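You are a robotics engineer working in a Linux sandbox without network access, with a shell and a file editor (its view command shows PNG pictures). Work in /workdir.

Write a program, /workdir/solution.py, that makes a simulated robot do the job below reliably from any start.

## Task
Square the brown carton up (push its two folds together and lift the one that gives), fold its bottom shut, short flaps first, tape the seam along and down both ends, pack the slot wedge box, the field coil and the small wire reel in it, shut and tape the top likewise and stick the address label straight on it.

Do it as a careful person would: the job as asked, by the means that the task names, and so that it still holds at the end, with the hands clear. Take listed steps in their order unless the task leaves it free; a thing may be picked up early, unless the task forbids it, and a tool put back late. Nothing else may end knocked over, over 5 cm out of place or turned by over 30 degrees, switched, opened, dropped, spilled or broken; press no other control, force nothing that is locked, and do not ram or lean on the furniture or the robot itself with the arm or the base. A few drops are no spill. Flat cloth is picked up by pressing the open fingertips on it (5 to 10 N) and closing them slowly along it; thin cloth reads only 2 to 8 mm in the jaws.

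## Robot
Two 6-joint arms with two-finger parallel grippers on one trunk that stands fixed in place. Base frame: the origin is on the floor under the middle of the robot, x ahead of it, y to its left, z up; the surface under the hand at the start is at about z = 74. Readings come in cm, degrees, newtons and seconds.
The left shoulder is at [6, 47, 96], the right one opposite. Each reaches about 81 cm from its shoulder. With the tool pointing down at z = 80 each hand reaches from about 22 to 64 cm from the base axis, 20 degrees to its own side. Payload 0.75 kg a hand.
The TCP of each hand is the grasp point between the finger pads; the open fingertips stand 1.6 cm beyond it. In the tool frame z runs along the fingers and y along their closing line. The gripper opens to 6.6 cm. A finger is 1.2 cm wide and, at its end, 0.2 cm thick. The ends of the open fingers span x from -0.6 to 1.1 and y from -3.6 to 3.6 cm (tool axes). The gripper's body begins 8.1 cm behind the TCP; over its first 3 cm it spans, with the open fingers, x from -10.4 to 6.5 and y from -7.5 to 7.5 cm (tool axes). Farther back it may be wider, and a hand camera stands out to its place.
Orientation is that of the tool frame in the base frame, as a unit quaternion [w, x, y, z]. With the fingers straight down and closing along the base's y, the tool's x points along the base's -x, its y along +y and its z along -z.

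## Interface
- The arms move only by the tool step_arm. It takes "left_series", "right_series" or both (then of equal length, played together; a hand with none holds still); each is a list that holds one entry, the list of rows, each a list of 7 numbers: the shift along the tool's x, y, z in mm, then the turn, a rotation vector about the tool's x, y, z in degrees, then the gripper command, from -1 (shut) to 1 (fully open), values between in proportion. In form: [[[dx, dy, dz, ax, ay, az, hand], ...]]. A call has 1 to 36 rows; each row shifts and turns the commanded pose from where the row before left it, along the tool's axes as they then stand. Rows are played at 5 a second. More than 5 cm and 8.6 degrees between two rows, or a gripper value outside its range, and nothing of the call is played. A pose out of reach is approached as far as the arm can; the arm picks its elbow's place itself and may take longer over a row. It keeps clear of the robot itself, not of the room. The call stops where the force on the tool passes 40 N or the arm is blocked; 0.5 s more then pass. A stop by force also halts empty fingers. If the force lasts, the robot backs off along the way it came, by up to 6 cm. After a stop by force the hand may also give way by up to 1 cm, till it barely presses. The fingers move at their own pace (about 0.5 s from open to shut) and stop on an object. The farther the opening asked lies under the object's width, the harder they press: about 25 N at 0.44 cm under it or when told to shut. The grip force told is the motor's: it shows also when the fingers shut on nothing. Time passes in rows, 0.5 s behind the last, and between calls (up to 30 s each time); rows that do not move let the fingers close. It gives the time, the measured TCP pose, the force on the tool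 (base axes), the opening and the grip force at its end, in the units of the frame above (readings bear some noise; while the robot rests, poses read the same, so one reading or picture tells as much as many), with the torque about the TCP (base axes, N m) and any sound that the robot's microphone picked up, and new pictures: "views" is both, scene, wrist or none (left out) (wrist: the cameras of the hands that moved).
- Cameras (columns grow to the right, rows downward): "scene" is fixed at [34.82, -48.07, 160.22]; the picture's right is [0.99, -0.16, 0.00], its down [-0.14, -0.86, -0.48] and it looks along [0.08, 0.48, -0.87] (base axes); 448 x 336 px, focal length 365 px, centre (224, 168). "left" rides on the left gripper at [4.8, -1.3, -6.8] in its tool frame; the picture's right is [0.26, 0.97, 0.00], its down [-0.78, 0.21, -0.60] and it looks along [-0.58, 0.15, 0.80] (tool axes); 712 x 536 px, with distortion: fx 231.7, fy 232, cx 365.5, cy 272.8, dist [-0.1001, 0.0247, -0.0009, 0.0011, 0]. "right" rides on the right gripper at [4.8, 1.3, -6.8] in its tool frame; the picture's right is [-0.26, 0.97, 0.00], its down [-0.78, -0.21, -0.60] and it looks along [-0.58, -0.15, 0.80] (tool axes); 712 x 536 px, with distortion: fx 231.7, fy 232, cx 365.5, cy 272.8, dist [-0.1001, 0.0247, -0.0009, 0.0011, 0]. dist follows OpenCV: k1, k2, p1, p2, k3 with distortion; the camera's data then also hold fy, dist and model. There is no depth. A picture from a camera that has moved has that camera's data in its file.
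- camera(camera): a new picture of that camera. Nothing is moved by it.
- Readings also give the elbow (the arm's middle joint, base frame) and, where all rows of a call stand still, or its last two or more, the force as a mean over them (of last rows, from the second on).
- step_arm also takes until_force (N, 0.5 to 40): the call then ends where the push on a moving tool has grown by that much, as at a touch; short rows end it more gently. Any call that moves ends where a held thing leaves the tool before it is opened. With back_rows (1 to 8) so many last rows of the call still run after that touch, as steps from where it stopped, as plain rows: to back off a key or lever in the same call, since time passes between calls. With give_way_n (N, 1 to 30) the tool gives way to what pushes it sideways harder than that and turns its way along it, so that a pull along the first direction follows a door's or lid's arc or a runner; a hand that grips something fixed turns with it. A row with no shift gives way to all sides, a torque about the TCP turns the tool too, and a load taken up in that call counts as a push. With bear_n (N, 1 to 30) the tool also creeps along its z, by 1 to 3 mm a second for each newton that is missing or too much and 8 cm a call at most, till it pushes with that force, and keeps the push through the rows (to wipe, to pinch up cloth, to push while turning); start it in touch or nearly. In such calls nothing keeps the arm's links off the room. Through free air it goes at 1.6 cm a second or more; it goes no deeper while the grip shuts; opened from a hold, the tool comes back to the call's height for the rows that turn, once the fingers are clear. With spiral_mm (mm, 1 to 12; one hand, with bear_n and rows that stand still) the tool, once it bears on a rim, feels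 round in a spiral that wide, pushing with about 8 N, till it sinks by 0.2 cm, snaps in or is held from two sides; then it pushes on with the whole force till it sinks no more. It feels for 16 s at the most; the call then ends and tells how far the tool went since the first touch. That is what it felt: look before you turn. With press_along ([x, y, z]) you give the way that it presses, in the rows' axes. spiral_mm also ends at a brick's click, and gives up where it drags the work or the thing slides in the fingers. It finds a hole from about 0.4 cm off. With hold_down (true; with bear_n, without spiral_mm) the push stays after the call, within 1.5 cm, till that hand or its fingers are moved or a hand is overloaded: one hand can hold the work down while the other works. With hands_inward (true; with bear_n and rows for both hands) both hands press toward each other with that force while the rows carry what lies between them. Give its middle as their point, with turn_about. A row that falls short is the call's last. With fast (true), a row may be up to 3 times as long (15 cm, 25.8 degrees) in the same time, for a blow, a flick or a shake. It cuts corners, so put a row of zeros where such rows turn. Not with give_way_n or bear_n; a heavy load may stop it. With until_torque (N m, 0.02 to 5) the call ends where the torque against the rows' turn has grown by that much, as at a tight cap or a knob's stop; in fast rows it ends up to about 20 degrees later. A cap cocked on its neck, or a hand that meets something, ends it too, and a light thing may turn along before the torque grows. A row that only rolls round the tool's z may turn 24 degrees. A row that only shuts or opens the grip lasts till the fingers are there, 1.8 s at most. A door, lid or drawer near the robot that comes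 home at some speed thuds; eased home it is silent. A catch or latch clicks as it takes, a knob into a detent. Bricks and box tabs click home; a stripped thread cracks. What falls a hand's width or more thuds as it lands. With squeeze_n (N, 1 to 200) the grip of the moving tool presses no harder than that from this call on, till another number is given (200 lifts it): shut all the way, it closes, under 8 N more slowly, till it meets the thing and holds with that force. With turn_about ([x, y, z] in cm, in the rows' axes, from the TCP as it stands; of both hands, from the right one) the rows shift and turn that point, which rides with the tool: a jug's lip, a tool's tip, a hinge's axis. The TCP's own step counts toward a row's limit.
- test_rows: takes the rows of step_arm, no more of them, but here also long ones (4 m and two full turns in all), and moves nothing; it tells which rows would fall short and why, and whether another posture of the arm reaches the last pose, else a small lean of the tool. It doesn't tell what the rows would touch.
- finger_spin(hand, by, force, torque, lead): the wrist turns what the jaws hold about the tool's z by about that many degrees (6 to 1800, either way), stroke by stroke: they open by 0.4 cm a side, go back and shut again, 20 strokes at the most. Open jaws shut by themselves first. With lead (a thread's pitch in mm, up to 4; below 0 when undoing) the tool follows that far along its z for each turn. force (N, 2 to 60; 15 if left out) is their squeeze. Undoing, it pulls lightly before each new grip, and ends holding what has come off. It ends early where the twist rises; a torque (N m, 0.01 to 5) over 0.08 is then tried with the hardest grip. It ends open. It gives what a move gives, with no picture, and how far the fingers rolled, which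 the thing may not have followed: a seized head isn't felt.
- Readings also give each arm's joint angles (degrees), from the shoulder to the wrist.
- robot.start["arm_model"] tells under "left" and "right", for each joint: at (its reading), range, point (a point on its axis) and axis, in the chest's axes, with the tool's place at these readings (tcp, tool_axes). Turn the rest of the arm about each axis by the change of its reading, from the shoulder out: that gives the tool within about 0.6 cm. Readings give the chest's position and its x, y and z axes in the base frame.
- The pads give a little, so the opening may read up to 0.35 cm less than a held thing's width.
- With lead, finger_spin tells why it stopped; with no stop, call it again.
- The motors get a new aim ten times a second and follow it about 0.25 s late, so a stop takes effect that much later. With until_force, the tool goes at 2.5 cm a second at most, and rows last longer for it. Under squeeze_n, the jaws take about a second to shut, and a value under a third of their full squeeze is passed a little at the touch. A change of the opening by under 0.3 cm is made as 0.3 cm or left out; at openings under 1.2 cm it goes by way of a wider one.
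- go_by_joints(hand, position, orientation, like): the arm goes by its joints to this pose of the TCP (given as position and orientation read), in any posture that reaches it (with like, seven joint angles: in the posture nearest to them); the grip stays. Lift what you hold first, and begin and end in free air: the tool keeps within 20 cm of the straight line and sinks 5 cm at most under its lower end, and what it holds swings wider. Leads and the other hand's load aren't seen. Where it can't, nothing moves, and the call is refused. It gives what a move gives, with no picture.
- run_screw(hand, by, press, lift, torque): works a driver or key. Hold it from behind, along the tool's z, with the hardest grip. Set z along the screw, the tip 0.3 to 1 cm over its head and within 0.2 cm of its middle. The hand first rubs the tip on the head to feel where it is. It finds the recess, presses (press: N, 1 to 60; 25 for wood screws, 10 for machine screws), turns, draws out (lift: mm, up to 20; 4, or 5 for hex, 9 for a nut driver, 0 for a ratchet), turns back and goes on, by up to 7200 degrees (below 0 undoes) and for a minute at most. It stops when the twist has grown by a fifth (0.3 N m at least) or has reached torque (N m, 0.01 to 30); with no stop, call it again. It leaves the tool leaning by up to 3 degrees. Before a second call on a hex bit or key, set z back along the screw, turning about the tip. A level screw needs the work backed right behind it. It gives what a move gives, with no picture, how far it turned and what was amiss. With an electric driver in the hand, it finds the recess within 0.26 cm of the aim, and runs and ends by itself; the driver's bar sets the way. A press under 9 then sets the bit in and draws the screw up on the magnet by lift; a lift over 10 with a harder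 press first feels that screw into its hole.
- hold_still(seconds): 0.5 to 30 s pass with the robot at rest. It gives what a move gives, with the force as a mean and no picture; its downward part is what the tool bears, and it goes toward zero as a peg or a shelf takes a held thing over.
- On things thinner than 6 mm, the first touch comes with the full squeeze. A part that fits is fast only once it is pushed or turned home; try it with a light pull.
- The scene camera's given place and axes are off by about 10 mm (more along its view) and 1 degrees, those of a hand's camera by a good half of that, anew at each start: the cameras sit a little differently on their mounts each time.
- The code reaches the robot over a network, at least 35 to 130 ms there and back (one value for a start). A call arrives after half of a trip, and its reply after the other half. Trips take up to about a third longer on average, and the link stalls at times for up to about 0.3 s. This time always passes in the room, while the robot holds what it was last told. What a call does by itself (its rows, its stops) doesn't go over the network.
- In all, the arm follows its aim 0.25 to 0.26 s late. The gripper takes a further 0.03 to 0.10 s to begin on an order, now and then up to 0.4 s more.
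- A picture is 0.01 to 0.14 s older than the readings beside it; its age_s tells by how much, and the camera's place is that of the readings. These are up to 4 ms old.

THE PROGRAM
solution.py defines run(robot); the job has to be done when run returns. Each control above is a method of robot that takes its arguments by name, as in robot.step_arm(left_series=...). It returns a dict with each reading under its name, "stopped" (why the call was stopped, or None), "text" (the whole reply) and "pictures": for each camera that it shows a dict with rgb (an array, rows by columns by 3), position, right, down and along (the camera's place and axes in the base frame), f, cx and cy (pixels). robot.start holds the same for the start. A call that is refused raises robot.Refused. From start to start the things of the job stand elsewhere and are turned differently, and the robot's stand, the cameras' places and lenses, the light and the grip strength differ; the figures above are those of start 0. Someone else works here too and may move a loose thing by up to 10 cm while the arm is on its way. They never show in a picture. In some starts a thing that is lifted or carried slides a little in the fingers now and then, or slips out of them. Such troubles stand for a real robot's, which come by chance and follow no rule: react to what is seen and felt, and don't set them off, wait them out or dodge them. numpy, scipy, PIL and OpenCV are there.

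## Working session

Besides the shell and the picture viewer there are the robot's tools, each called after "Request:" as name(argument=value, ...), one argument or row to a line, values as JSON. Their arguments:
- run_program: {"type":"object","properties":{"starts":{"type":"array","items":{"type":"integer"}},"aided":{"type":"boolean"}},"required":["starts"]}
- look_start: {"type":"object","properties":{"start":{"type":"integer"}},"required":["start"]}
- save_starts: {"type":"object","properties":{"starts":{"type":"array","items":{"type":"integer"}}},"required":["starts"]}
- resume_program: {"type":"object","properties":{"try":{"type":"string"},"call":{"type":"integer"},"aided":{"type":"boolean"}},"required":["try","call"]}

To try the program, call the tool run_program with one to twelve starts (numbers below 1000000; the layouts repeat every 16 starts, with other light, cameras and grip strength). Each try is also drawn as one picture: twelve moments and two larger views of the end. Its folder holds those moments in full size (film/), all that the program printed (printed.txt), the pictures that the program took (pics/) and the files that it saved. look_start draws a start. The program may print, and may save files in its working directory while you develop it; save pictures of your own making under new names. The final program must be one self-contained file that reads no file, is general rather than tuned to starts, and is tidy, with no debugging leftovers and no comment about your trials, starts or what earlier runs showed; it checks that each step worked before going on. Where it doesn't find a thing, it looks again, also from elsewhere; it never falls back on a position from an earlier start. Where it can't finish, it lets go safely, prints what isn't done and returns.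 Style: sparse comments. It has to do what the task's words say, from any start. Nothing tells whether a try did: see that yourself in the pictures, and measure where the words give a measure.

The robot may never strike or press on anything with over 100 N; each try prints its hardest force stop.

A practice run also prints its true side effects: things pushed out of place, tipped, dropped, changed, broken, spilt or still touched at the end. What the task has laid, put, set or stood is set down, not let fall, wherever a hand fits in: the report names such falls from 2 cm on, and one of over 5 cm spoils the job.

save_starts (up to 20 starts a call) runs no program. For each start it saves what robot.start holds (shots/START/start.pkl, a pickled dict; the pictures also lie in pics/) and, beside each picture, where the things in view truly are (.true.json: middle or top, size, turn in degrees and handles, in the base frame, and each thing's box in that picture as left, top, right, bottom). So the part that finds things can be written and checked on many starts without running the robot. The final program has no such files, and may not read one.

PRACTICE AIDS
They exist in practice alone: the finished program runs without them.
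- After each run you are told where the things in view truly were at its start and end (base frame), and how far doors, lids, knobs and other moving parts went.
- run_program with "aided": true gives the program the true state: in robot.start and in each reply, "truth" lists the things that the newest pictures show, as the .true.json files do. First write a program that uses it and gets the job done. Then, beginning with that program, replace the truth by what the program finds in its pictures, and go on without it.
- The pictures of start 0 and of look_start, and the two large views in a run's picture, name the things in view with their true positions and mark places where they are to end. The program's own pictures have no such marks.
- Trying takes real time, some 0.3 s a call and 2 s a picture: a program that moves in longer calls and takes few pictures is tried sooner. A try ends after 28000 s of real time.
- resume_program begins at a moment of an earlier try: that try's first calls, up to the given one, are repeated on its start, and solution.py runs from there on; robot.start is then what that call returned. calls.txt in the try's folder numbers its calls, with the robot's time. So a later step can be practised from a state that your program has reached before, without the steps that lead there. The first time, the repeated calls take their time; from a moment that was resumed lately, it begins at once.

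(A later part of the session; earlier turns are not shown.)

```bash
cd /workdir && wc -l core.py vis.py job.py && grep -n "def " job.py && sed -n '/def set_in_place/,/def spread/p' job.py
```

```text
  422 core.py
  411 vis.py
  861 job.py
 1694 total
14:def tip_at(point, R):
18:def pointing(z, camera):
23:def leaning(R, toward, degrees):
27:def downward(closing, lean_x=0, lean_y=0):
31:def seeing(hand, eye, target, up=Z):
37:def each(make):
41:def series(steps):
45:def raised(poses, cm):
49:def offset(v):
53:def attempts(trouble, count=3):
62:    def __init__(self, robot):
66:    def need(self, found, what):
71:    def rise(self, height, *hands):
76:    def park(self, *hands):
82:    def land(self, **poses):
95:    def overlook(self, target, hands, turn=0):
101:    def look(self, what, hands, height, model, guesses, doubt, radius=10, turns=range(-18, 19, 6), cell=1.0, lead=0):
111:    def approach(self, hover, look, grip):
123:    def moved(self, hand, model, values):
128:    def put_back(self, hand):
138:    def release(self, hand, gap):
142:    def let_go(self):
152:    def survey(self):
166:        def locate(what, hand, model, guess, turns=turns):
179:    def see_flat(self):
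183:    def make_room(self):
188:        def press(v, height, force=0):
203:    def finger(self, x, z, lean, push=(0, 0), offset=0.0):
209:    def push_folds(self, raise_left, raise_right):
214:        def lifter(angle, force=0):
228:        def both(angle, force):
243:        def guard(angle, height, lean):
257:    def see_lying(self, skews=None, overlook=True):
264:    def square_up(self):
277:    def top(self):
281:    def see_box(self, *flaps, hands=HANDS):
287:    def pinched(self):
290:    def stands(self):
296:    def stand_up(self):
298:        def pinch(frame, skew=0, back=0):
302:        def lying():
306:        def carried(t, lift=1.5):
334:    def on_long_flaps(self, height, out=0.0, top=None):
335:        def hand(h):
340:    def set_in_place(self):
358:    def slide_back(self):
360:        def walls(top, out, force=0):
361:            def hand(h):
378:    def spread(self):
380:        def inside(angle, height=0.0, force=0):
381:            def hand(h):
398:    def turn_over(self):
400:        def clamp(frame, out, force=0):
401:            def hand(h):
407:        def start():
414:        def carried(t, lift=2.2):
428:    def fold_short_flaps(self):
430:        def hands(along, height, width=6.6, lean=0, force=0):
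431:            def hand(h):
436:        def pushed(angle):
453:    def fold_long_flaps(self):
454:        def pushed(angle, out=0.0):
455:            def hand(h):
474:    def fold(self):
487:    def gun_grip(self, gun):
495:    def see_gun(self):
498:    def gun_is_home(self):
501:    def gun_lost(self):
507:    def take_gun(self):
530:    def hold_gun(self, held):
533:    def rolling(self, along, height, tilt, push=0, press=0):
539:    def see_gun_in_hand(self):
548:    def lay_tape(self):
550:        def astride(height, force=0):
553:        def beside(height, force=0, across=-4.8):
556:        def bear(pose, force, rest=0):
616:    def put_gun_back(self):
625:    def taped(self):
636:    def tape(self):
649:    def pack(self):
660:    def look_inside(self):
664:    def in_carton(self, name, model):
672:    def reaching_in(self, model, tip):
676:    def draw_in(self, name, model, height, *_):
688:        def touch(way, above, force=0):
699:    def pack_one(self, name, model, height, width, along, place):
700:        def grip():
705:        def see():
709:        def inside():
712:        def holding():
717:        def carry():
736:        def take(strict):
766:    def label_grip(self, pitch):
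771:    def see_label_in_hand(self):
780:    def peel_label(self):
782:        def grip():
785:        def see():
813:    def label(self):
815:        def dab(along, across, height, force=0):
819:        def press(before, spot, force):
823:        def reared(back, pitch, width=3.0):
860:    def note(self, text, *cams):
    def set_in_place(self):
        """Carry it by its long flaps to where the tape gun reaches both ends."""
        for _ in attempts("the carton could not be set in place", 5):
            if np.all(np.abs(self.box[:3] - WORK) < (1.5, 1.8, 5)):
                return
            self.approach(lambda: self.on_long_flaps(12.5), self.see_box, 0.2)
            start, goal = self.top, placed(WORK, self.top.p[2])
            self.go(speed=7, **series([self.on_long_flaps(10), self.on_long_flaps(5.9)]))
            self.move(left=-1, right=-1, rest=3)
            if self.pinched():
                way = [self.on_long_flaps(6.9, top=start.toward(goal, t / 3)) for t in range(4)]
                self.move(speed=8, spin=20, **series(way + [self.on_long_flaps(5.9, top=goal)]))
                now = self.at("left") @ way[0]["left"].inv() @ start
                self.box[:3] = *now.p[:2], heading(now.R[:, 0]) % 360
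            self.move(left=0.2, right=0.2, rest=2)
            self.rise(self.top.p[2] + 11)
            self.see_box()

    def slide_back(self):
        """With folded flaps, a carton that has strayed is brought back between the hands."""
        def walls(top, out, force=0):
            def hand(h):
                pose = top @ tip_at(vec(0, -side(h) * (WIDE + out), -1.5), downward(X, 0, -side(h) * 32))
                return pose.pushing(side(h) * force * top.R[:, 1])
            return each(hand)

        for _ in attempts("the carton could not be set in place", 4):
            if np.all(np.abs(self.box[:3] - WORK) < (2.5, 2.5, 8)):
                return
            self.approach(lambda: raised(walls(self.top, 4), 9), self.see_box, 1)
            start, goal = self.top, placed(WORK, self.top.p[2])
            way = [walls(start.toward(goal, t / 3) + 0.5 * Z, 0.1, 7) for t in range(4)]
            self.go(**walls(start, 2.5))
            self.move(speed=5, spin=15, **series([walls(start, 0.1, 2), walls(start, 0.1, 7), *way, walls(goal, 0.1, 7), walls(goal, 2.5)]))
            self.go(**raised(walls(goal, 4), 9))
            self.box[:3] = WORK
            self.see_box()

    def spread(self):
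```

```bash
cd /workdir && cat e092.py && cat exp_full.py && ls runs | tail -8
```

```text
from harness import *
class E(Dev):
    def test(self):
        for n,(lean,z,out,force,grip,shift) in enumerate(((32,-1.5,.1,7,1,3),(32,-1.5,-.3,12,1,3),(45,-2.5,0,9,1,-3),(32,-3,-.2,9,.3,3))):
            def walls(top, out, force=0):
                def hand(h):
                    pose = top @ tip_at(vec(0, -side(h) * (WIDE + out), z), downward(X, 0, -side(h) * lean))
                    return pose.pushing(side(h) * force * top.R[:, 1])
                return each(hand)
            print('VARIANT',lean,z,out,force,grip,shift)
            self.approach(lambda: raised(walls(self.top, 4), 9), self.see_box, grip)
            start=self.top; goal=start+shift*start.R[:,0]
            self.go(**walls(start, 2.5))
            self.move(speed=5, **series([walls(start, out, 2), walls(start, out, force)]),rest=2)
            self.note('clamped','scene','left','right'); print([f1(self.true_top().inv()@(self.at(h)@TIP)) for h in HANDS])
            self.move(speed=5, **series([walls(start+.5*Z, out, force),walls(goal+.5*Z, out, force)]),rest=2)
            self.note('carried','scene'); print([f1(self.true_top().inv()@(self.at(h)@TIP)) for h in HANDS])
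            self.move(speed=5, **series([walls(goal, out, force),walls(goal,2.5)]))
            self.go(**raised(walls(goal, 4), 9))
            self.see_box()
def run(robot): drive(robot,['test'],resume=('091_start203','fold'),cls=E)
from harness import *
ALL=['survey','make_room','square_up','stand_up','set_in_place','fold','tape','turn_over','stand_up','pack','fold','tape','label']
def run(robot): drive(robot, ALL)
091_start205
091_start206
091_start207
091_start208
091_start209
091_start210
091_start211
092_start203
```

```bash
cd /workdir && sed -n 1,150p job.py
```

```text
from vis import *

EYE = {h: Pose((4.8, -1.3 * side(h), -6.8)) for h in HANDS}
WORK = vec(35.5, -5.5, 147)
ROLLER = vec(14.15, -5.05, 0)
# name, model, height, width, grip's place along it, and the fingertips' place in the carton, clear of the short flaps' swing
GOODS = (("the slot wedge box", wedge_box, 3.0, 4.1, -0.8, (2.5, 3.2, 2.0)),
         ("the field coil", coil, 3.2, 4.2, 0.5, (-2.8, 3.0, 2.3)),
         ("the small wire reel", reel, 3.8, 4.9, 0.0, (-1.4, -3.3, 3.3)))
BOX_DOUBT = (3, 3, 10, 5, 15, 15, 15, 15)
LABEL_PLACE = Pose((-1, 3.2, 0), rot(Z, 180))


def tip_at(point, R):
    return Pose(point - R @ TIP, R)


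def pointing(z, camera):
    """Tool axes with the fingers along z and the camera on that side."""
    return tool(z, np.cross(unit(z), camera))


def leaning(R, toward, degrees):
    return rot(np.cross(Z, toward), degrees) @ R


def downward(closing, lean_x=0, lean_y=0):
    return rot(X, -lean_y) @ rot(Y, lean_x) @ tool(-Z, closing)


def seeing(hand, eye, target, up=Z):
    """The tool pose that puts the camera at eye, with the target in the clear part of its picture."""
    R = pointing(np.subtract(target, eye), up) @ rot(Y, 8)
    return Pose(eye - R @ EYE[hand].p, R)


def each(make):
    return {h: make(h) for h in HANDS}


def series(steps):
    return each(lambda h: [step[h] for step in steps])


def raised(poses, cm):
    return {h: pose + cm * Z for h, pose in poses.items()}


def offset(v):
    return Pose(v[:3], from_rotvec(v[3:6]))


def attempts(trouble, count=3):
    yield from range(count)
    raise Failed(trouble)


GRIP = Pose((-6, -1.67, 0), pointing(rot(Y, -36) @ -Z, X))


class Job(Eyes):
    def __init__(self, robot):
        super().__init__(robot)
        self.lower, self.places = 0, dict.fromkeys(HANDS)

    def need(self, found, what):
        if found is None:
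            raise Failed(what + " was not found")
        return found

    def rise(self, height, *hands):
        low = {h: self.aim(h).pushing(0 * Z) for h in hands or HANDS if self.aim(h).p[2] < height - 0.5}
        if low:
            self.go(speed=16, **{h: pose + (height - pose.p[2]) * Z for h, pose in low.items()})

    def park(self, *hands):
        for _ in attempts("the hands are not clear"):
            if self.travel(**{h: Pose((32, 30 * side(h), 103), rot(Z, -25 * side(h)) @ DOWN) for h in hands}):
                return
            self.go(**{h: self.at(h).back(3) + 2 * side(h) * Y for h in hands})

    def land(self, **poses):
        """Go on down from these poses until each hand stands on something; gives the hands' heights."""
        hands = list(poses)
        self.move(speed=3, **poses)
        for _ in range(7):
            before = {h: self.at(h).p[2] for h in poses}
            poses = {h: pose - 0.3 * Z for h, pose in poses.items()}
            self.move(speed=3, **poses)
            poses = {h: pose for h, pose in poses.items() if before[h] - self.at(h).p[2] > 0.12}
            if not poses:
                break
        return {h: self.touching(h).p[2] for h in hands}

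    def overlook(self, target, hands, turn=0):
        """Bring the hands' cameras to where they look down on the target from their own sides."""
        self.rise(min(target[2] + 20, 101), *hands)
        ways = {h: rot(Z, side(h) * turn) @ unit((shoulder(h) - target) * (1, 1, 0)) for h in hands}
        self.travel(**{h: seeing(h, target + 18 * way + 23 * Z, target, way) for h, way in ways.items()})

    def look(self, what, hands, height, model, guesses, doubt, radius=10, turns=range(-18, 19, 6), cell=1.0, lead=0):
        """Find a thing from where the hands are, else from elsewhere."""
        for turn in (0, -35, None):
            self.seen = self.shots("scene", *hands)
            found = self.find(self.seen, model, guesses, doubt, radius, turns, cell, lead)
            if found is not None or turn is None:
                return self.need(found, what)
            self.overlook(vec(*np.atleast_2d(guesses)[0, :2], height), hands, turn)
            radius, turns = 14, range(-90, 90, 8)

    def approach(self, hover, look, grip):
        """Go to the poses that hover gives and look from there, until the thing is where it was thought to be."""
        for _ in attempts("a thing did not stay in its place", 4):
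            before = hover()
            self.travel(grip=grip, **before)
            look()
            now = hover()
            if np.all(np.array([now[h].gap(before[h]) for h in now]) < (3, 14)):
                break
        if any(self.at(h).gap(self.reachable(h, now[h]))[0] > 4 for h in now):
            self.travel(**now)

    def moved(self, hand, model, values):
        """Whether a last look from close by shows the thing elsewhere."""
        fit = self.match(self.shots("scene", hand), model, values, (3, 3, 10, 0)[:len(values)], 11, range(-18, 19, 6), 0.6)
        return fit.grade > 0.6 and fit.count > 15 and np.linalg.norm((fit.values - values)[:2]) > 1.2

    def put_back(self, hand):
        """Set the held thing down where it belongs; one that droops in the fingers turns level as it lands."""
        pose = self.places[hand]
        self.travel(speed=14, **{hand: pose + 18 * Z})
        self.go(tol=0.3, **{hand: pose + 9 * Z})
        if self.width(hand) > 1:
            self.move(speed=5, **{hand: pose})
        self.release(hand, 2.7)
        self.rise(pose.p[2] + 11, hand)

    def release(self, hand, gap):
        self.move(rest=2, **{hand: grip_for(max(self.width(hand), 2.2) + gap)})
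        self.places[hand] = self.load[hand] = None

    def let_go(self):
        for hand in HANDS:
            if self.places[hand] is not None:
                self.rise(103)
                self.put_back(hand)
        self.move(rest=2, **each(lambda h: grip_for(self.width(h) + 2)))
        self.rise(103)

    # ------------------------------------------------------------ the first look
```

```bash
cd /workdir && sed -n 275,335p job.py && sed -n 376,862p job.py
```

```text
    @property
    def top(self):
        """The frame in the plane of the upper seam, x along it."""
        return placed(self.box, TABLE + 2 * HIGH + 0.15 + (0.15 if self.lower else FLAP + 0.05))

    def see_box(self, *flaps, hands=HANDS):
        """Find the standing carton; flaps are the states, other than the known one, that its flaps may be in."""
        guesses = [self.box] + [np.r_[self.box[:4], angles] for angles in flaps]
        doubt = np.where((self.box > 55) & np.isin(range(8), (4, 6)), 0, BOX_DOUBT)
        self.box = self.look("the carton", hands, self.top.p[2], lambda v: standing_carton(v, self.lower), guesses, doubt, lead=10)

    def pinched(self):
        return min(map(self.width, HANDS)) > 0.1

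    def stands(self):
        shots, turns = self.shots("scene", *HANDS), range(-24, 25, 8)
        up = self.match(shots, lambda v: standing_carton(v, self.lower), self.box, BOX_DOUBT, 12, turns, 1.0)
        down = self.match(shots, lambda v: lying_carton(v, self.lower), self.lying, (3, 3, 10, 12), 12, turns, 1.0)
        return up.grade > down.grade

    def stand_up(self):
        """Take the lying carton by the short flaps at its near end and stand it on the other end."""
        def pinch(frame, skew=0, back=0):
            R = pointing(rot(Y, 33) @ X, -Z)
            return each(lambda h: frame @ Pose((-10.9, side(h) * LONG + 2 * sin(skew), 2), R).back(back))

        def lying():
            skew = self.lying[3]
            return Pose(placed(self.lying, TABLE + 0.35) @ (7.5 * vec(sin(skew), 0, cos(skew))), rot(Z, self.lying[2] - 90))

        def carried(t, lift=1.5):
            frame = lying().toward(goal, t)
            frame.p[2] = TABLE + lift + 7.85 * cos(90 * t) + (HIGH + (0.2 if self.lower else FLAP + 0.05)) * sin(90 * t)
            return pinch(frame)

        goal = Pose((33.5, -1, 0), rot(Y, 90))
        for _ in attempts("the carton could not be stood up"):
            self.travel(grip=0.4, **raised(pinch(lying(), 0, 4.5), 8))
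            self.approach(lambda: pinch(lying(), self.lying[3], 4.5), lambda: self.see_lying(overlook=False), 0.4)
            self.go(tol=0.3, **pinch(lying(), self.lying[3], 4.5))
            self.move(speed=6, **pinch(lying(), self.lying[3]))
            self.move(left=-1, right=-1, rest=3)
            held = self.pinched()
            if held:
                held = self.move(speed=8, spin=25, **series([carried(t / 5) for t in range(6)] + [carried(1, 0)]))
            held = held and self.pinched()
            self.note("upright")
            self.move(left=0.4, right=0.4, rest=2)
            self.go(**each(lambda h: self.aim(h).turned(Y, -20 * held) + 6 * Z))
            self.box = vec(*goal.p[:2], 90, -self.lying[3], 0, 0, 0, 0)
            if held:
                return
            self.rise(103)
            self.overlook(vec(40, 0, TABLE + 8), HANDS)
            if self.stands():
                return
            self.see_lying()

    def on_long_flaps(self, height, out=0.0, top=None):
        def hand(h):
            self.see_box()

    def spread(self):
        """Bend the long flaps outward, to make room for the hand."""
        def inside(angle, height=0.0, force=0):
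            def hand(h):
                tip = vec(0, -side(h) * (5.1 + FLAP * sin(angle)), FLAP * cos(angle) - 1.5 + height)
                push = force * vec(0, -side(h) * cos(angle), -sin(angle))
                return (self.top @ tip_at(tip, downward(X, 0, -side(h) * 28))).pushing(self.top.R @ push)
            return each(hand)

        for _ in attempts("the long flaps did not stay open"):
            self.travel(grip=1, **inside(-3, 7))
            self.go(tol=0.4, **inside(-3, 3))
            self.move(speed=6, **series([inside(-3), inside(8), inside(20, 0, 1), inside(32, 0, 2), inside(46, 0, 2)]))
            self.note("spread")
            self.go(**series([inside(25, 1), inside(12, 7)]))
            self.box[[5, 7]] = -15
            self.see_box()
            if max(self.box[5], self.box[7]) < -10:
                return

    def turn_over(self):
        """Clamped by its end walls, above its middle, the carton swings round and is laid on its side."""
        def clamp(frame, out, force=0):
            def hand(h):
                inward, slope = -side(h) * Y, 53 + 3 * side(h)
                R = pointing(inward * cos(slope) - Z * sin(slope), Z) @ rot(Z, side(h) * 90)
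                return (frame @ Pose(-(10.8 + out) * inward - 1.6 * R[:, 2], R)).pushing(frame.R @ inward * force)
            return each(hand)

        def start():
            return Pose(self.top @ vec(0, 3.2, -4.2), rot(Z, self.box[2] - 90) @ rot(Y, -45))

        self.approach(lambda: raised(clamp(start(), 5), 7), self.see_box, -1)
        self.go(tol=0.3, **clamp(start(), 3))
        self.move(speed=3, **clamp(start(), 0.9, 8), rest=1)

        def carried(t, lift=2.2):
            middle = start().p + t * (vec(46, 1, 0) - start().p)
            middle[2] = TABLE + lift + 10.6 * sin(90 * t) + 13 * cos(90 * t)
            return Pose(middle, rot(Z, (self.box[2] - 90) * (1 - t ** 1.5)) @ rot(Y, 90 * t - 45))

        self.move(speed=8, spin=20, **series([clamp(carried(t / 8), 0.9 - 0.09 * t, 8 + 0.4 * t) for t in range(9)]))
        self.note("hanging")
        self.move(speed=5, **series([clamp(carried(1, -0.3), 0.2, 11), clamp(carried(1, 0), 2.5)]))
        self.go(**raised(clamp(carried(1, 0), 5), 9))
        self.lying, self.lower = vec(45, 1, 90, 0), 90
        self.see_lying()

    # ------------------------------------------------------------ folding

    def fold_short_flaps(self):
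        """Each open hand pushes a flap in with one finger, then pinches it against the wall to crease it."""
        def hands(along, height, width=6.6, lean=0, force=0):
            def hand(h):
                pose = self.top @ tip_at(vec(side(h) * (along + width / 2), 0, height), downward(X, 0, -side(h) * lean))
                return pose.pushing(self.top.R @ vec(-side(h) * force, 0, -force))
            return each(hand)

        def pushed(angle):
            return hands(10.15 - 4.9 * sin(angle) + 0.9 * cos(angle), 4.9 * cos(angle) + 0.3 * sin(angle) - 0.4,
                         lean=8 * max(0, 1 - angle / 60), force=1.5 * min(1, angle / 20))

        self.approach(lambda: hands(13, 9.5, lean=14), self.see_box, 1)
        self.go(tol=0.3, **hands(13, 4.5, lean=8))
        self.move(speed=7, **series([pushed(a) for a in (8, 20, 33, 45, 58, 70, 83, 95)] + [hands(5.3, -3.6)]))
        self.note("in")
        for width, along in ((4, 7.2), (2.3, 8.6), (1.0, 9.7)):
            self.move(speed=4, rest=1, **each(lambda h: (hands(along, -3.6, width)[h], grip_for(width))))
        self.note("creased")
        creased = max(map(self.width, HANDS)) < 3
        self.move(rest=1, **each(lambda h: (hands(5.3, -3.4)[h], 1)))
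        self.go(**hands(5.5, 9))
        self.box[[3, 4, 6]] = 0, 90, 90
        return creased

    def fold_long_flaps(self):
        def pushed(angle, out=0.0):
            def hand(h):
                inward = vec(0, side(h) * cos(angle), -sin(angle))
                point = vec(0, -side(h) * (7.4 - 5.2 * sin(angle)), 5.2 * cos(angle) - 0.2) - (0.6 + out) * inward
                force = 0 if out else 4 * np.clip(angle / 30, 0, 1) + 3 * (angle > 85)
                return (self.top @ tip_at(point, downward(X, 0, -side(h) * 32))).pushing(self.top.R @ inward * force)
            return each(hand)

        first, (one, other) = min(self.box[5], self.box[7], 0), self.box[[5, 7]]
        sprung = [(a, one, b, other) for a, b in ((0, 0), (0, 90), (90, 0)) if max(one, other) < 25]
        self.approach(lambda: raised(pushed(first, 2.5), 5), lambda: self.see_box(*sprung), 1)
        if min(self.box[4], self.box[6]) < 55:
            return
        self.go(tol=0.3, **pushed(first, 2))
        self.move(speed=7, **series([pushed(a) for a in np.linspace(first + 8, 97, 9)]))
        self.note("long")
        self.go(speed=8, **series([pushed(70, 0.5), pushed(45, 2.5), pushed(35, 9)]))
        self.box[[5, 7]] = 46
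        self.see_box((90, 0, 90, 0), (90, 0, 90, 46), (90, 46, 90, 0))

    def fold(self):
        for _ in attempts("the flaps did not fold", 4):
            if max(self.box[5], self.box[7]) < 25:
                self.set_in_place()
                if not self.fold_short_flaps():
                    continue
            self.slide_back()
            self.fold_long_flaps()
            if min(self.box[4], self.box[6]) >= 55 and min(self.box[5], self.box[7]) > 25:
                return

    # ------------------------------------------------------------ taping

    def gun_grip(self, gun):
        """The grip on the lying gun, rolled about the handle if the arm is too short for it."""
        for roll in range(0, 30, 3):
            pose = placed(gun, TABLE + 2.9) @ GRIP.turned(X, -roll)
            if np.linalg.norm(pose.back(HAND_LEN).p - shoulder("right")) < 58.5:
                break
        return pose

    def see_gun(self):
        self.gun = self.look("the tape gun", ["right"], TABLE + 3, lying_gun, self.gun, (3, 3, 10), 11, cell=0.7)

    def gun_is_home(self):
        return np.all(np.abs(wrap(self.gun - self.gun_home)) < (2.8, 2.8, 20))

    def gun_lost(self):
        if self.width("right") < 1.2:
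            self.gun = vec(*(self.at("right") @ self.held.inv()).p[:2], self.gun[2])
            self.release("right", 2.7)
        return self.load["right"] is None

    def take_gun(self):
        untouched = self.gun_is_home()
        for attempt in attempts("the tape gun could not be picked up", 5):
            left_at = self.gun
            self.approach(lambda: dict(right=self.gun_grip(self.gun) + 11 * Z), self.see_gun, 0.5)
            if untouched and np.any(np.abs(self.gun - left_at) > (1.5, 1.5, 8)):
                self.gun_home = self.gun
            grip = self.gun_grip(self.gun)
            self.go(right=grip + 4 * Z, tol=0.3)
            if attempt > 1 or not self.moved("right", lying_gun, self.gun):
                untouched = False
                self.go(right=grip, speed=6, tol=0.3)
                self.move(right=-1, rest=3)
                if 1.7 < self.width("right") < 2.8:
                    self.places["right"] = self.gun_grip(self.gun_home)
                    self.hold_gun(GRIP)
                    self.move(right=grip + 8 * Z, speed=6)
                    self.go(right=grip + 20 * Z)
                    if self.width("right") > 1.5:
                        return
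                self.release("right", 2.7)
            self.rise(grip.p[2] + 11, "right")

    def hold_gun(self, held):
        self.held, self.load["right"] = held, (4.5, held.inv() @ vec(2, 0, 0), held.inv() @ ROLLER)

    def rolling(self, along, height, tilt, push=0, press=0):
        """The right hand, with the gun's roller there in the seam's frame and its handle tilted forward."""
        nose = -vec(sin(tilt), 0, cos(tilt))
        R = np.column_stack([nose, np.cross(Y, nose), Y])
        return (self.top @ Pose(vec(along, 0, height) - R @ ROLLER, R) @ self.held).pushing(self.top.R @ vec(push, 0, -press))

    def see_gun_in_hand(self):
        """The gun turns in the fingers under its own weight."""
        hand = self.at("right")
        model = lambda v: gun_at(hand @ offset(v) @ GRIP.inv())
        starts = np.outer((0, -15, -28, -41), np.eye(6)[4])
        fit = self.best_fit(self.shots("scene", *HANDS), model, starts, (0.8, 0.4, 0.8, 3, 12, 3))
        if fit.grade > 0.36:
            self.hold_gun(GRIP @ offset(fit.values).inv())

    def lay_tape(self):
        """Up one end, along the seam and down the other, never rolling backward; tilting the gun back cuts the tape."""
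        def astride(height, force=0):
            return (self.top @ tip_at(vec(3, 0, height), downward(-Y, 35))).pushing(-force * Z)

        def beside(height, force=0, across=-4.8):
            return (self.top @ tip_at(vec(-1, across, height), downward(X, 0, -35))).pushing(-force * Z)

        def bear(pose, force, rest=0):
            R = self.aim("right").toward(pose, 0.5).R
            self.move(right=pose, speed=5, rest=rest, bear_n=force, press_along=[float(v) for v in R.T @ -Z])
            self.note("bear", "left")

        G = self.rolling
        self.travel(grip=1, left=astride(9))
        self.move(left=[astride(4, 1), astride(2, 3), astride(0.5, 8), astride(0, 14)], speed=6)
        self.box[4:] = 90
        for extra in (0, 0.6, 1.2):
            self.travel(right=G(-18, 4, 0), speed=14)
            while self.gun_lost():
                self.rise(self.top.p[2] + 12, "right")
                self.take_gun()
                self.travel(right=G(-18, 4, 0), speed=14)
            self.see_gun_in_hand()
            self.note("start", "left")
            self.go(right=[G(-15, 0, 0), G(-14, -5.5, 0)], tol=0.4)
            self.heard, wall = [], extra - 11.7
            self.move(speed=5, right=[G(wall, -4.6, 0), G(wall, -3.4, 0, 7)])
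            self.note("wall", "left")
            self.move(speed=5, right=G(wall, 0, 0, 7))
            if self.heard[-1:] == ["rip"]:
                break
            self.go(right=G(-15, 1, 0))
        else:
            self.go(right=[G(-16, 8, 0), G(-5, 12, 10) - 12 * Y], left=[astride(0), astride(0).back(8)])
            return False
        self.move(speed=5, right=[G(wall + 0.2, 2, 0, 4), G(-10.5, 3, 0, 1.5), G(-9.3, 2.8, 0, 1)])
        self.heard = []
        self.move(speed=5, right=G(-8.7, 1.2, 0, 1, 7))
        for force in (3, 6, 9):
            if not self.heard:
                bear(G(-8.7, 1.2, 0, 1, 7), force, 2)
        self.note("landed", "left")
        bear(G(-4, 1.2, 5, 0, 7), 5)
        self.go(left=[astride(0), astride(0).back(5), astride(0).back(5) - 12 * self.top.R[:, 1]])
        self.travel(left=beside(4, across=-9))
        bear(G(6, 1.2, 42, 0, 7), 2)
        self.go(left=beside(3))
        self.move(left=[beside(0.3, 3), beside(0, 14)], speed=6)
        bear(G(9, 1.2, 45, 0, 7), 2)
        self.move(speed=5, right=G(13.3, 1.2, 48, 0, 7))
        self.learn("right", gain=1)
        self.go(right=G(13.8, -0.8, 56))
        self.note("beyond")
        self.move(speed=5, right=[G(12.3, -0.9, 56), G(11.3, -1.6, 56, -8), G(11.3, -2.3, 56, -8)])
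        self.note("down")
        whole, self.heard = "snap" not in self.heard, []
        self.move(speed=5, right=G(11.3, -3.3, 38, -8))
        for tilt in (26, 20, 14):
            self.move(speed=5, right=G(11.3, -3.6, tilt, -8))
            if "snap" in self.heard:
                break
        self.note("cut")
        self.move(speed=5, right=G(14.3, -3.3, 35))
        self.go(right=[G(14.3, 6, 35), G(-5, 10, 10) - 12 * Y])
        self.go(left=[beside(0), beside(5, across=-9)])
        return whole

    def put_gun_back(self):
        for _ in attempts("the tape gun is not back in its place"):
            self.put_back("right")
            self.gun = self.gun_home
            self.see_gun()
            if self.gun_is_home():
                return
            self.take_gun()

    def taped(self):
        """Whether the flaps are down and the seam, from end to end, is warmer in tone than the card beside it."""
        self.rise(95, "right")
        self.travel(right=seeing("right", self.top @ vec(-22, 7, 9), self.top @ vec(-10.5, 0, -1)))
        self.see_box((90, 50, 90, 50), (90, 50, 90, 90), (90, 90, 90, 50))
        places = [vec(e, 0, 0) for e in np.linspace(-9.5, 9.5, 11)] + [vec(e, 0, z) for e in (-LONG, LONG) for z in (-1.2, -3)]
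        signs = [max(shot.tape_sign(self.top, place) for shot in self.seen) for place in places]
        self.note("signs %s" % np.round(signs, 2).tolist())
        self.rise(self.top.p[2] + 12)
        return min(self.box[5], self.box[7]) > 75 and min(signs) > 0.13

    def tape(self):
        for again in attempts("the tape did not hold along the seam", 4):
            self.slide_back()
            self.rise(self.top.p[2] + 10)
            self.take_gun()
            whole = self.lay_tape()
            self.travel(left=seeing("left", self.top @ vec(20, -16, 6), self.top @ vec(9, 0, -2)))
            self.put_gun_back()
            if self.taped() and (whole or again):
                return

    # ------------------------------------------------------------ packing

    def pack(self):
        self.set_in_place()
        self.spread()
        self.travel(right=seeing("right", self.top.p + (10, -34, 22), self.top.p, -Y))
        for good in GOODS:
            self.pack_one(*good)
        for _ in range(3):
            self.look_inside()
            if not any(self.draw_in(*good) for good in GOODS):
                break

    def look_inside(self):
        self.travel(grip=1, left=seeing("left", self.top @ vec(6, -4, 20), self.top @ vec(0, 0, -8), self.top.R[:, 0]))
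        self.see_box()

    def in_carton(self, name, model):
        """Where the last look shows the thing on the carton's floor, or None."""
        fit = self.match(self.seen[1:2], lambda v: model(v, TABLE + 0.6), np.r_[self.box[:3], self.goods[name][3]], (3, 3, 10, 0),
                         8, range(-90, 90, 10), 0.5)
        self.note("packed")
        if fit.grade > 0.38 and fit.count > 15 and np.all(np.abs(placed(self.box).inv() @ vec(*fit.values[:2], 0)) < (LONG, WIDE, 1)):
            return fit.values

    def reaching_in(self, model, tip):
        R = downward(-Y, 25, 18) if model is reel else downward(-X, -7 * np.sign(tip[0]), -25)
        return placed(self.box, TABLE) @ tip_at(vec(*tip), R)

    def draw_in(self, name, model, height, *_):
        """A thing that lies in a short flap's way is drawn toward the middle with the fingertips on its top."""
        values = self.in_carton(name, model)
        if values is None:
            return False
        rim = placed(self.box, TABLE).inv() @ np.concatenate([face for faces, *_ in model(values, TABLE + 0.6) for face in faces])
        middle = np.clip((rim.min(0) + rim.max(0)) / 2, (-3.1, -4, 0), (3.1, 4, 9))
        inward, excess = -np.sign(middle[0]) * X, np.abs(rim[:, 0]).max() - 8.2 + 0.9 * height
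        self.note("edge %s %.1f excess %.1f" % (name, np.abs(rim[:, 0]).max(), excess))
        if excess < 0:
            return False

        def touch(way, above, force=0):
            return self.reaching_in(model, middle + way * inward + above * Z).pushing(-force * Z)

        self.travel(grip=grip_for(1.5), left=touch(0, 17))
        self.go(left=touch(0, 13), tol=0.3)
        self.move(left=[touch(0, 1.5), touch(0, 0.2, 2), touch(0, 0, 6)], speed=8)
        self.move(left=[touch(excess + 0.8, 0, 6), touch(excess + 0.8, 1.5)], speed=3)
        self.note("packed")
        self.rise(TABLE + 23, "left")
        return True

    def pack_one(self, name, model, height, width, along, place):
        def grip():
            v = self.goods[name]
            way = Y if model is reel else rot(Z, 90 + wrap(v[2] - 90, 180))[:, 0]
            return tip_at(vec(v[0], v[1], TABLE + 0.6 + height - 1.8 + 0.6 * v[3]) + along * way, leaning(pointing(-Z, way), way, 25))

        def see():
            guesses = [np.r_[self.goods[name][:3], on_side] for on_side in range(1 + (model is wedge_box and attempt > 0))]
            self.goods[name] = self.look(name, ["left"], TABLE + 3, on_board, guesses, (3, 3, 10, 0), 11, cell=0.5)

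        def inside():
            return self.reaching_in(model, place) + 0.6 * self.goods[name][3] * Z

        def holding():
            if self.width("left") < 2:
                self.goods[name][:2] = self.at("left").p[:2]
            return self.width("left") >= 2

        def carry():
            """Gives whether the thing was still in the fingers when they reached the carton's floor."""
            self.places["left"] = grip()
            self.go(left=grip() + 20 * Z)
            for shift in (0, 0.8, -0.8):
                if not holding():
                    return False
                self.approach(lambda: dict(left=inside() + 19 * Z), lambda: self.see_box(hands=["right"]), None)
                if not holding():
                    return False
                goal = inside() + shift * self.top.R[:, 1]
                self.go(left=goal + 15 * Z, tol=0.3)
                self.move(left=goal, speed=8)
                self.note("release")
                if self.at("left").p[2] < goal.p[2] + 1.5:
                    return holding()
                self.go(left=goal + 19 * Z)
            raise Failed(name + " did not go into the carton")

        def take(strict):
            self.go(left=grip() + 4 * Z, tol=0.3)
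            if strict and self.moved("left", on_board, self.goods[name]):
                return False
            self.go(left=grip(), speed=6)
            if strict and self.at("left").gap(grip())[0] > 1:
                return False
            self.move(left=-1, rest=3)
            return abs(self.width("left") - width + 1.2 * self.goods[name][3]) < (0.45 if strict else 1.3)

        on_board = lambda v: model(v, TABLE + 0.6)
        for attempt in attempts(name + " could not be packed", 6):
            if self.at("left").p[2] > TABLE + 18:
                self.travel(left=grip() + 20 * Z)
            self.approach(lambda: dict(left=grip() + 10 * Z), see, 1)
            if not take(attempt < 3):
                self.move(left=1, rest=2)
                self.rise(TABLE + 13, "left")
                continue
            arrived = carry()
            self.release("left", 0.9)
            self.rise(TABLE + 23, "left")
            if arrived:
                return
            self.look_inside()
            if self.in_carton(name, model) is not None:
                return

    # ------------------------------------------------------------ the label

    def label_grip(self, pitch):
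        """The fingers on the label's free end, which is bent up to their slope at the feeder's lip."""
        slope = rot(Y, pitch)
        return tip_at(-2.5 * X - 0.5 * slope[:, 0], slope @ rot(Z, self.askew) @ pointing(X, -Y))

    def see_label_in_hand(self):
        """The label as it usually hangs in the fingers, else in any way."""
        hanging = self.at("right") @ self.label_grip(-9).inv()
        shots, starts = self.shots("scene", "left"), np.outer((-0.6, 0.3, 1.2), np.eye(6)[0])
        for doubt, least in (((1, 1.5, 0.4, 3, 2, 4), 0.75), ((1, 1.5, 1, 8, 10, 15), 0.6)):
            fit = self.best_fit(shots, lambda v: label_at(hanging @ offset(v)), starts, doubt, np.zeros(6), 2.5)
            if fit.grade > least:
                return hanging @ offset(fit.values)

    def peel_label(self):
        """Take the label by its free end and hold it over the carton; gives where it then is."""
        def grip():
            return placed(self.feeder, LABEL_HEIGHT) @ self.label_grip(51)

        def see():
            """The label is taken askew where the wrist would else be stretched straight."""
            self.feeder = self.look("the label", ["right"], LABEL_HEIGHT, feeder, self.feeder, (3, 3, 10), 11, cell=0.7)
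            for self.askew in range(0, -30, -2):
                q = np.array([joints_for("right", pose) for pose in (grip().back(2) + 5 * Z, grip().back(2), grip().back(-1))])
                if q[:, 4].min() > 15 and -148 < q[:, 3].min() < 0:
                    break

        for _ in attempts("the label could not be taken", 4):
            self.overlook(vec(*self.feeder[:2], LABEL_HEIGHT - 6), ["right"], 70)
            see()
            self.approach(lambda: dict(right=grip().back(2) + 5 * Z), see, grip_for(5.4))
            self.go(right=grip().back(2), tol=0.3)
            self.go(right=grip().back(-1), speed=4)
            self.note("pinch", "right")
            closing = ((0.95, 4.2), (0.6, 3.7), (0.35, 3.1), (0.15, 2.5), (0, 1.9), (0, 1.3), (0, 0))
            self.move(right=[(grip().back(-ahead), grip_for(width)) for ahead, width in closing], rest=3)
            self.note("shut", "right")
            way = placed(self.feeder).R[:, 0]
            self.go(right=[grip() - 0.5 * way + 2.5 * Z, grip() + 6 * Z, grip() + 5 * way + 14 * Z], speed=6)
            self.note("peeled", "scene", "right")
            laid = self.top @ LABEL_PLACE
            self.overlook(laid.p, ["left"], -50)
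            self.travel(right=laid @ self.label_grip(25) + 8 * Z)
            seen = self.see_label_in_hand()
            if seen is not None:
                return seen

    def label(self):
        """The left hand presses the label on and holds the carton; the right one opens and rears to peel its finger off the glue."""
        def dab(along, across, height, force=0):
            R = downward(X, 0 if across else 13, -36)
            return (self.top @ tip_at(LABEL_PLACE.p + (along, across, height), R)).pushing(-force * Z)

        def press(before, spot, force):
            self.go(left=[dab(*before, 2.5), dab(*spot, 2.5)], tol=0.4)
            self.move(left=[dab(*spot, 0.3, 3), dab(*spot, 0, force)], speed=5)

        def reared(back, pitch, width=3.0):
            pose = hand.turned(laid.R[:, 1], pitch, hand @ TIP) + back * self.top.R[:, 0] + 0.8 * Z
            return pose + pose.R[:, 1] * np.sign(pose.R[2, 1]) * (width - 1.4) / 2, grip_for(width)

        seen, laid = self.peel_label(), self.top @ LABEL_PLACE
        end = seen @ vec(-3.2, 0, 0)
        hand = self.at("right").turned(Z, wrap(heading(laid.R[:, 0]) - heading(seen.R[:, 0])), end) + (laid @ vec(-3.2, 0, 0) - end)
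        far, beside, middle, near = (-3, 0), (-4.5, -8.3), (0, 0), (3.2, 0)
        self.go(right=hand + 7 * Z, tol=0.3)
        self.note("aligned", "scene", "left")
        self.move(right=hand + 0.8 * Z, speed=4)
        self.travel(left=dab(*far, 9), grip=grip_for(2.5))
        press(far, far, 10)
        self.note("pressed", "scene", "left")
        press(far, beside, 14)
        self.move(right=reared(0, 0, 1.4), rest=1)
        for attempt in attempts("the label did not come off the finger"):
            pitch = 45 + 8 * attempt
            way = [reared(0.3, 12, 2), reared(0.5, pitch - 20), reared(0.8, pitch - 5), reared(2, pitch), reared(3.5, pitch)]
            whole = self.move(right=way, speed=3, spin=20)
            self.note("reared", "scene", "right")
            if whole and (self.aim("right") @ TIP - self.at("right") @ TIP) @ self.top.R[:, 0] < 0.9:
                break
        clear = reared(4.5, 45)[0] + 5 * Z
        self.go(right=[clear, clear + 10 * self.top.R[:, 1] + 3 * Z])
        self.park("right")
        press(beside, middle, 9)
        press(middle, near, 9)
        self.go(left=dab(*near, 10))
        self.overlook(laid.p, ["left"], -50)
        stuck = self.look("the label on the carton", ["left"], laid.p[2], lambda v: label_at(placed(v, laid.p[2])),
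                          (*laid.p[:2], heading(laid.R[:, 0])), (3, 3, 10), 4, cell=0.5)
        self.note("done", "scene", "left")
        self.park("left")
        if abs(wrap(stuck[2] - self.box[2], 180)) > 8:
            raise Failed("the label is not straight")

    def note(self, text, *cams):
        pass
```

```bash
cd /workdir && cat runs/092_start203/printed.txt | tail -40; cat off.py | head -60
```

```text
"""offline access to a run's shots"""
from harness import *
def folder(run,st=None): return glob.glob('/workdir/runs/%03d_start%s'%(run,'*' if st is None else st))[0]
def load(run,st,n,errors=None):
    d=folder(run,st); f=glob.glob(d+'/p%03d_*.pkl'%n)[0]; cam=f.split('_')[-1][:-4]; p=pickle.load(open(f,'rb')); e=pickle.load(open(d+'/e%03d.pkl'%n,'rb'))
    j=Job.__new__(Job); j.last=p['read']; j.errors=errors or e['errors']; j.white=e['white']
    s=j.shot(cam,p['pic']); s.cam=cam; s.n=n; s.job=j; s.truth={t['name'].replace('brown carton ',''):t for t in p['read'].get('truth',[])}; return s
def state(run,st,name):
    d=pickle.load(open(folder(run,st)+'/ck_%s.pkl'%name,'rb')); j=Job.__new__(Job); j.__dict__.update(d['rig']); j.truth=d['truth']; return j
def over(S,model,v,cols=3,sc=.75): show([cv2.resize(np.ascontiguousarray(overlay(s,model,v)),(int(712*sc),int(536*sc)),interpolation=cv2.INTER_AREA) for s in S],cols)
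def film(run,st,ns,cols=4,w=400):
    ims=[]
    for n in ns:
        f=glob.glob(folder(run,st)+'/p%03d_*.pkl'%n)[0]; im=pickle.load(open(f,'rb'))['pic']['rgb']; im=im if im.shape[1]<700 else im[::-1,::-1]
        im=cv2.resize(np.ascontiguousarray(im),(w,w*3//4),interpolation=cv2.INTER_AREA); cv2.putText(im,str(n),(4,16),0,.55,(255,255,0),2); ims.append(im)
    show(ims,cols)
def pics(run,st,lo,hi,cams='scene left right',cols=5,w=400):
    ims=[]
    for f in sorted(glob.glob(folder(run,st)+'/pics/*.png')):
        n,c=os.path.basename(f)[:-4].split('_')
        if lo<=int(n)<=hi and c in cams:
            im=cv2.imread(f)[...,::-1]; im=im if im.shape[1]<700 else im[::-1,::-1]
            im=cv2.resize(np.ascontiguousarray(im),(w,w*3//4),interpolation=cv2.INTER_AREA); cv2.putText(im,n+c[0],(4,16),0,.55,(255,255,0),2); ims.append(im)
    show(ims,cols)
```

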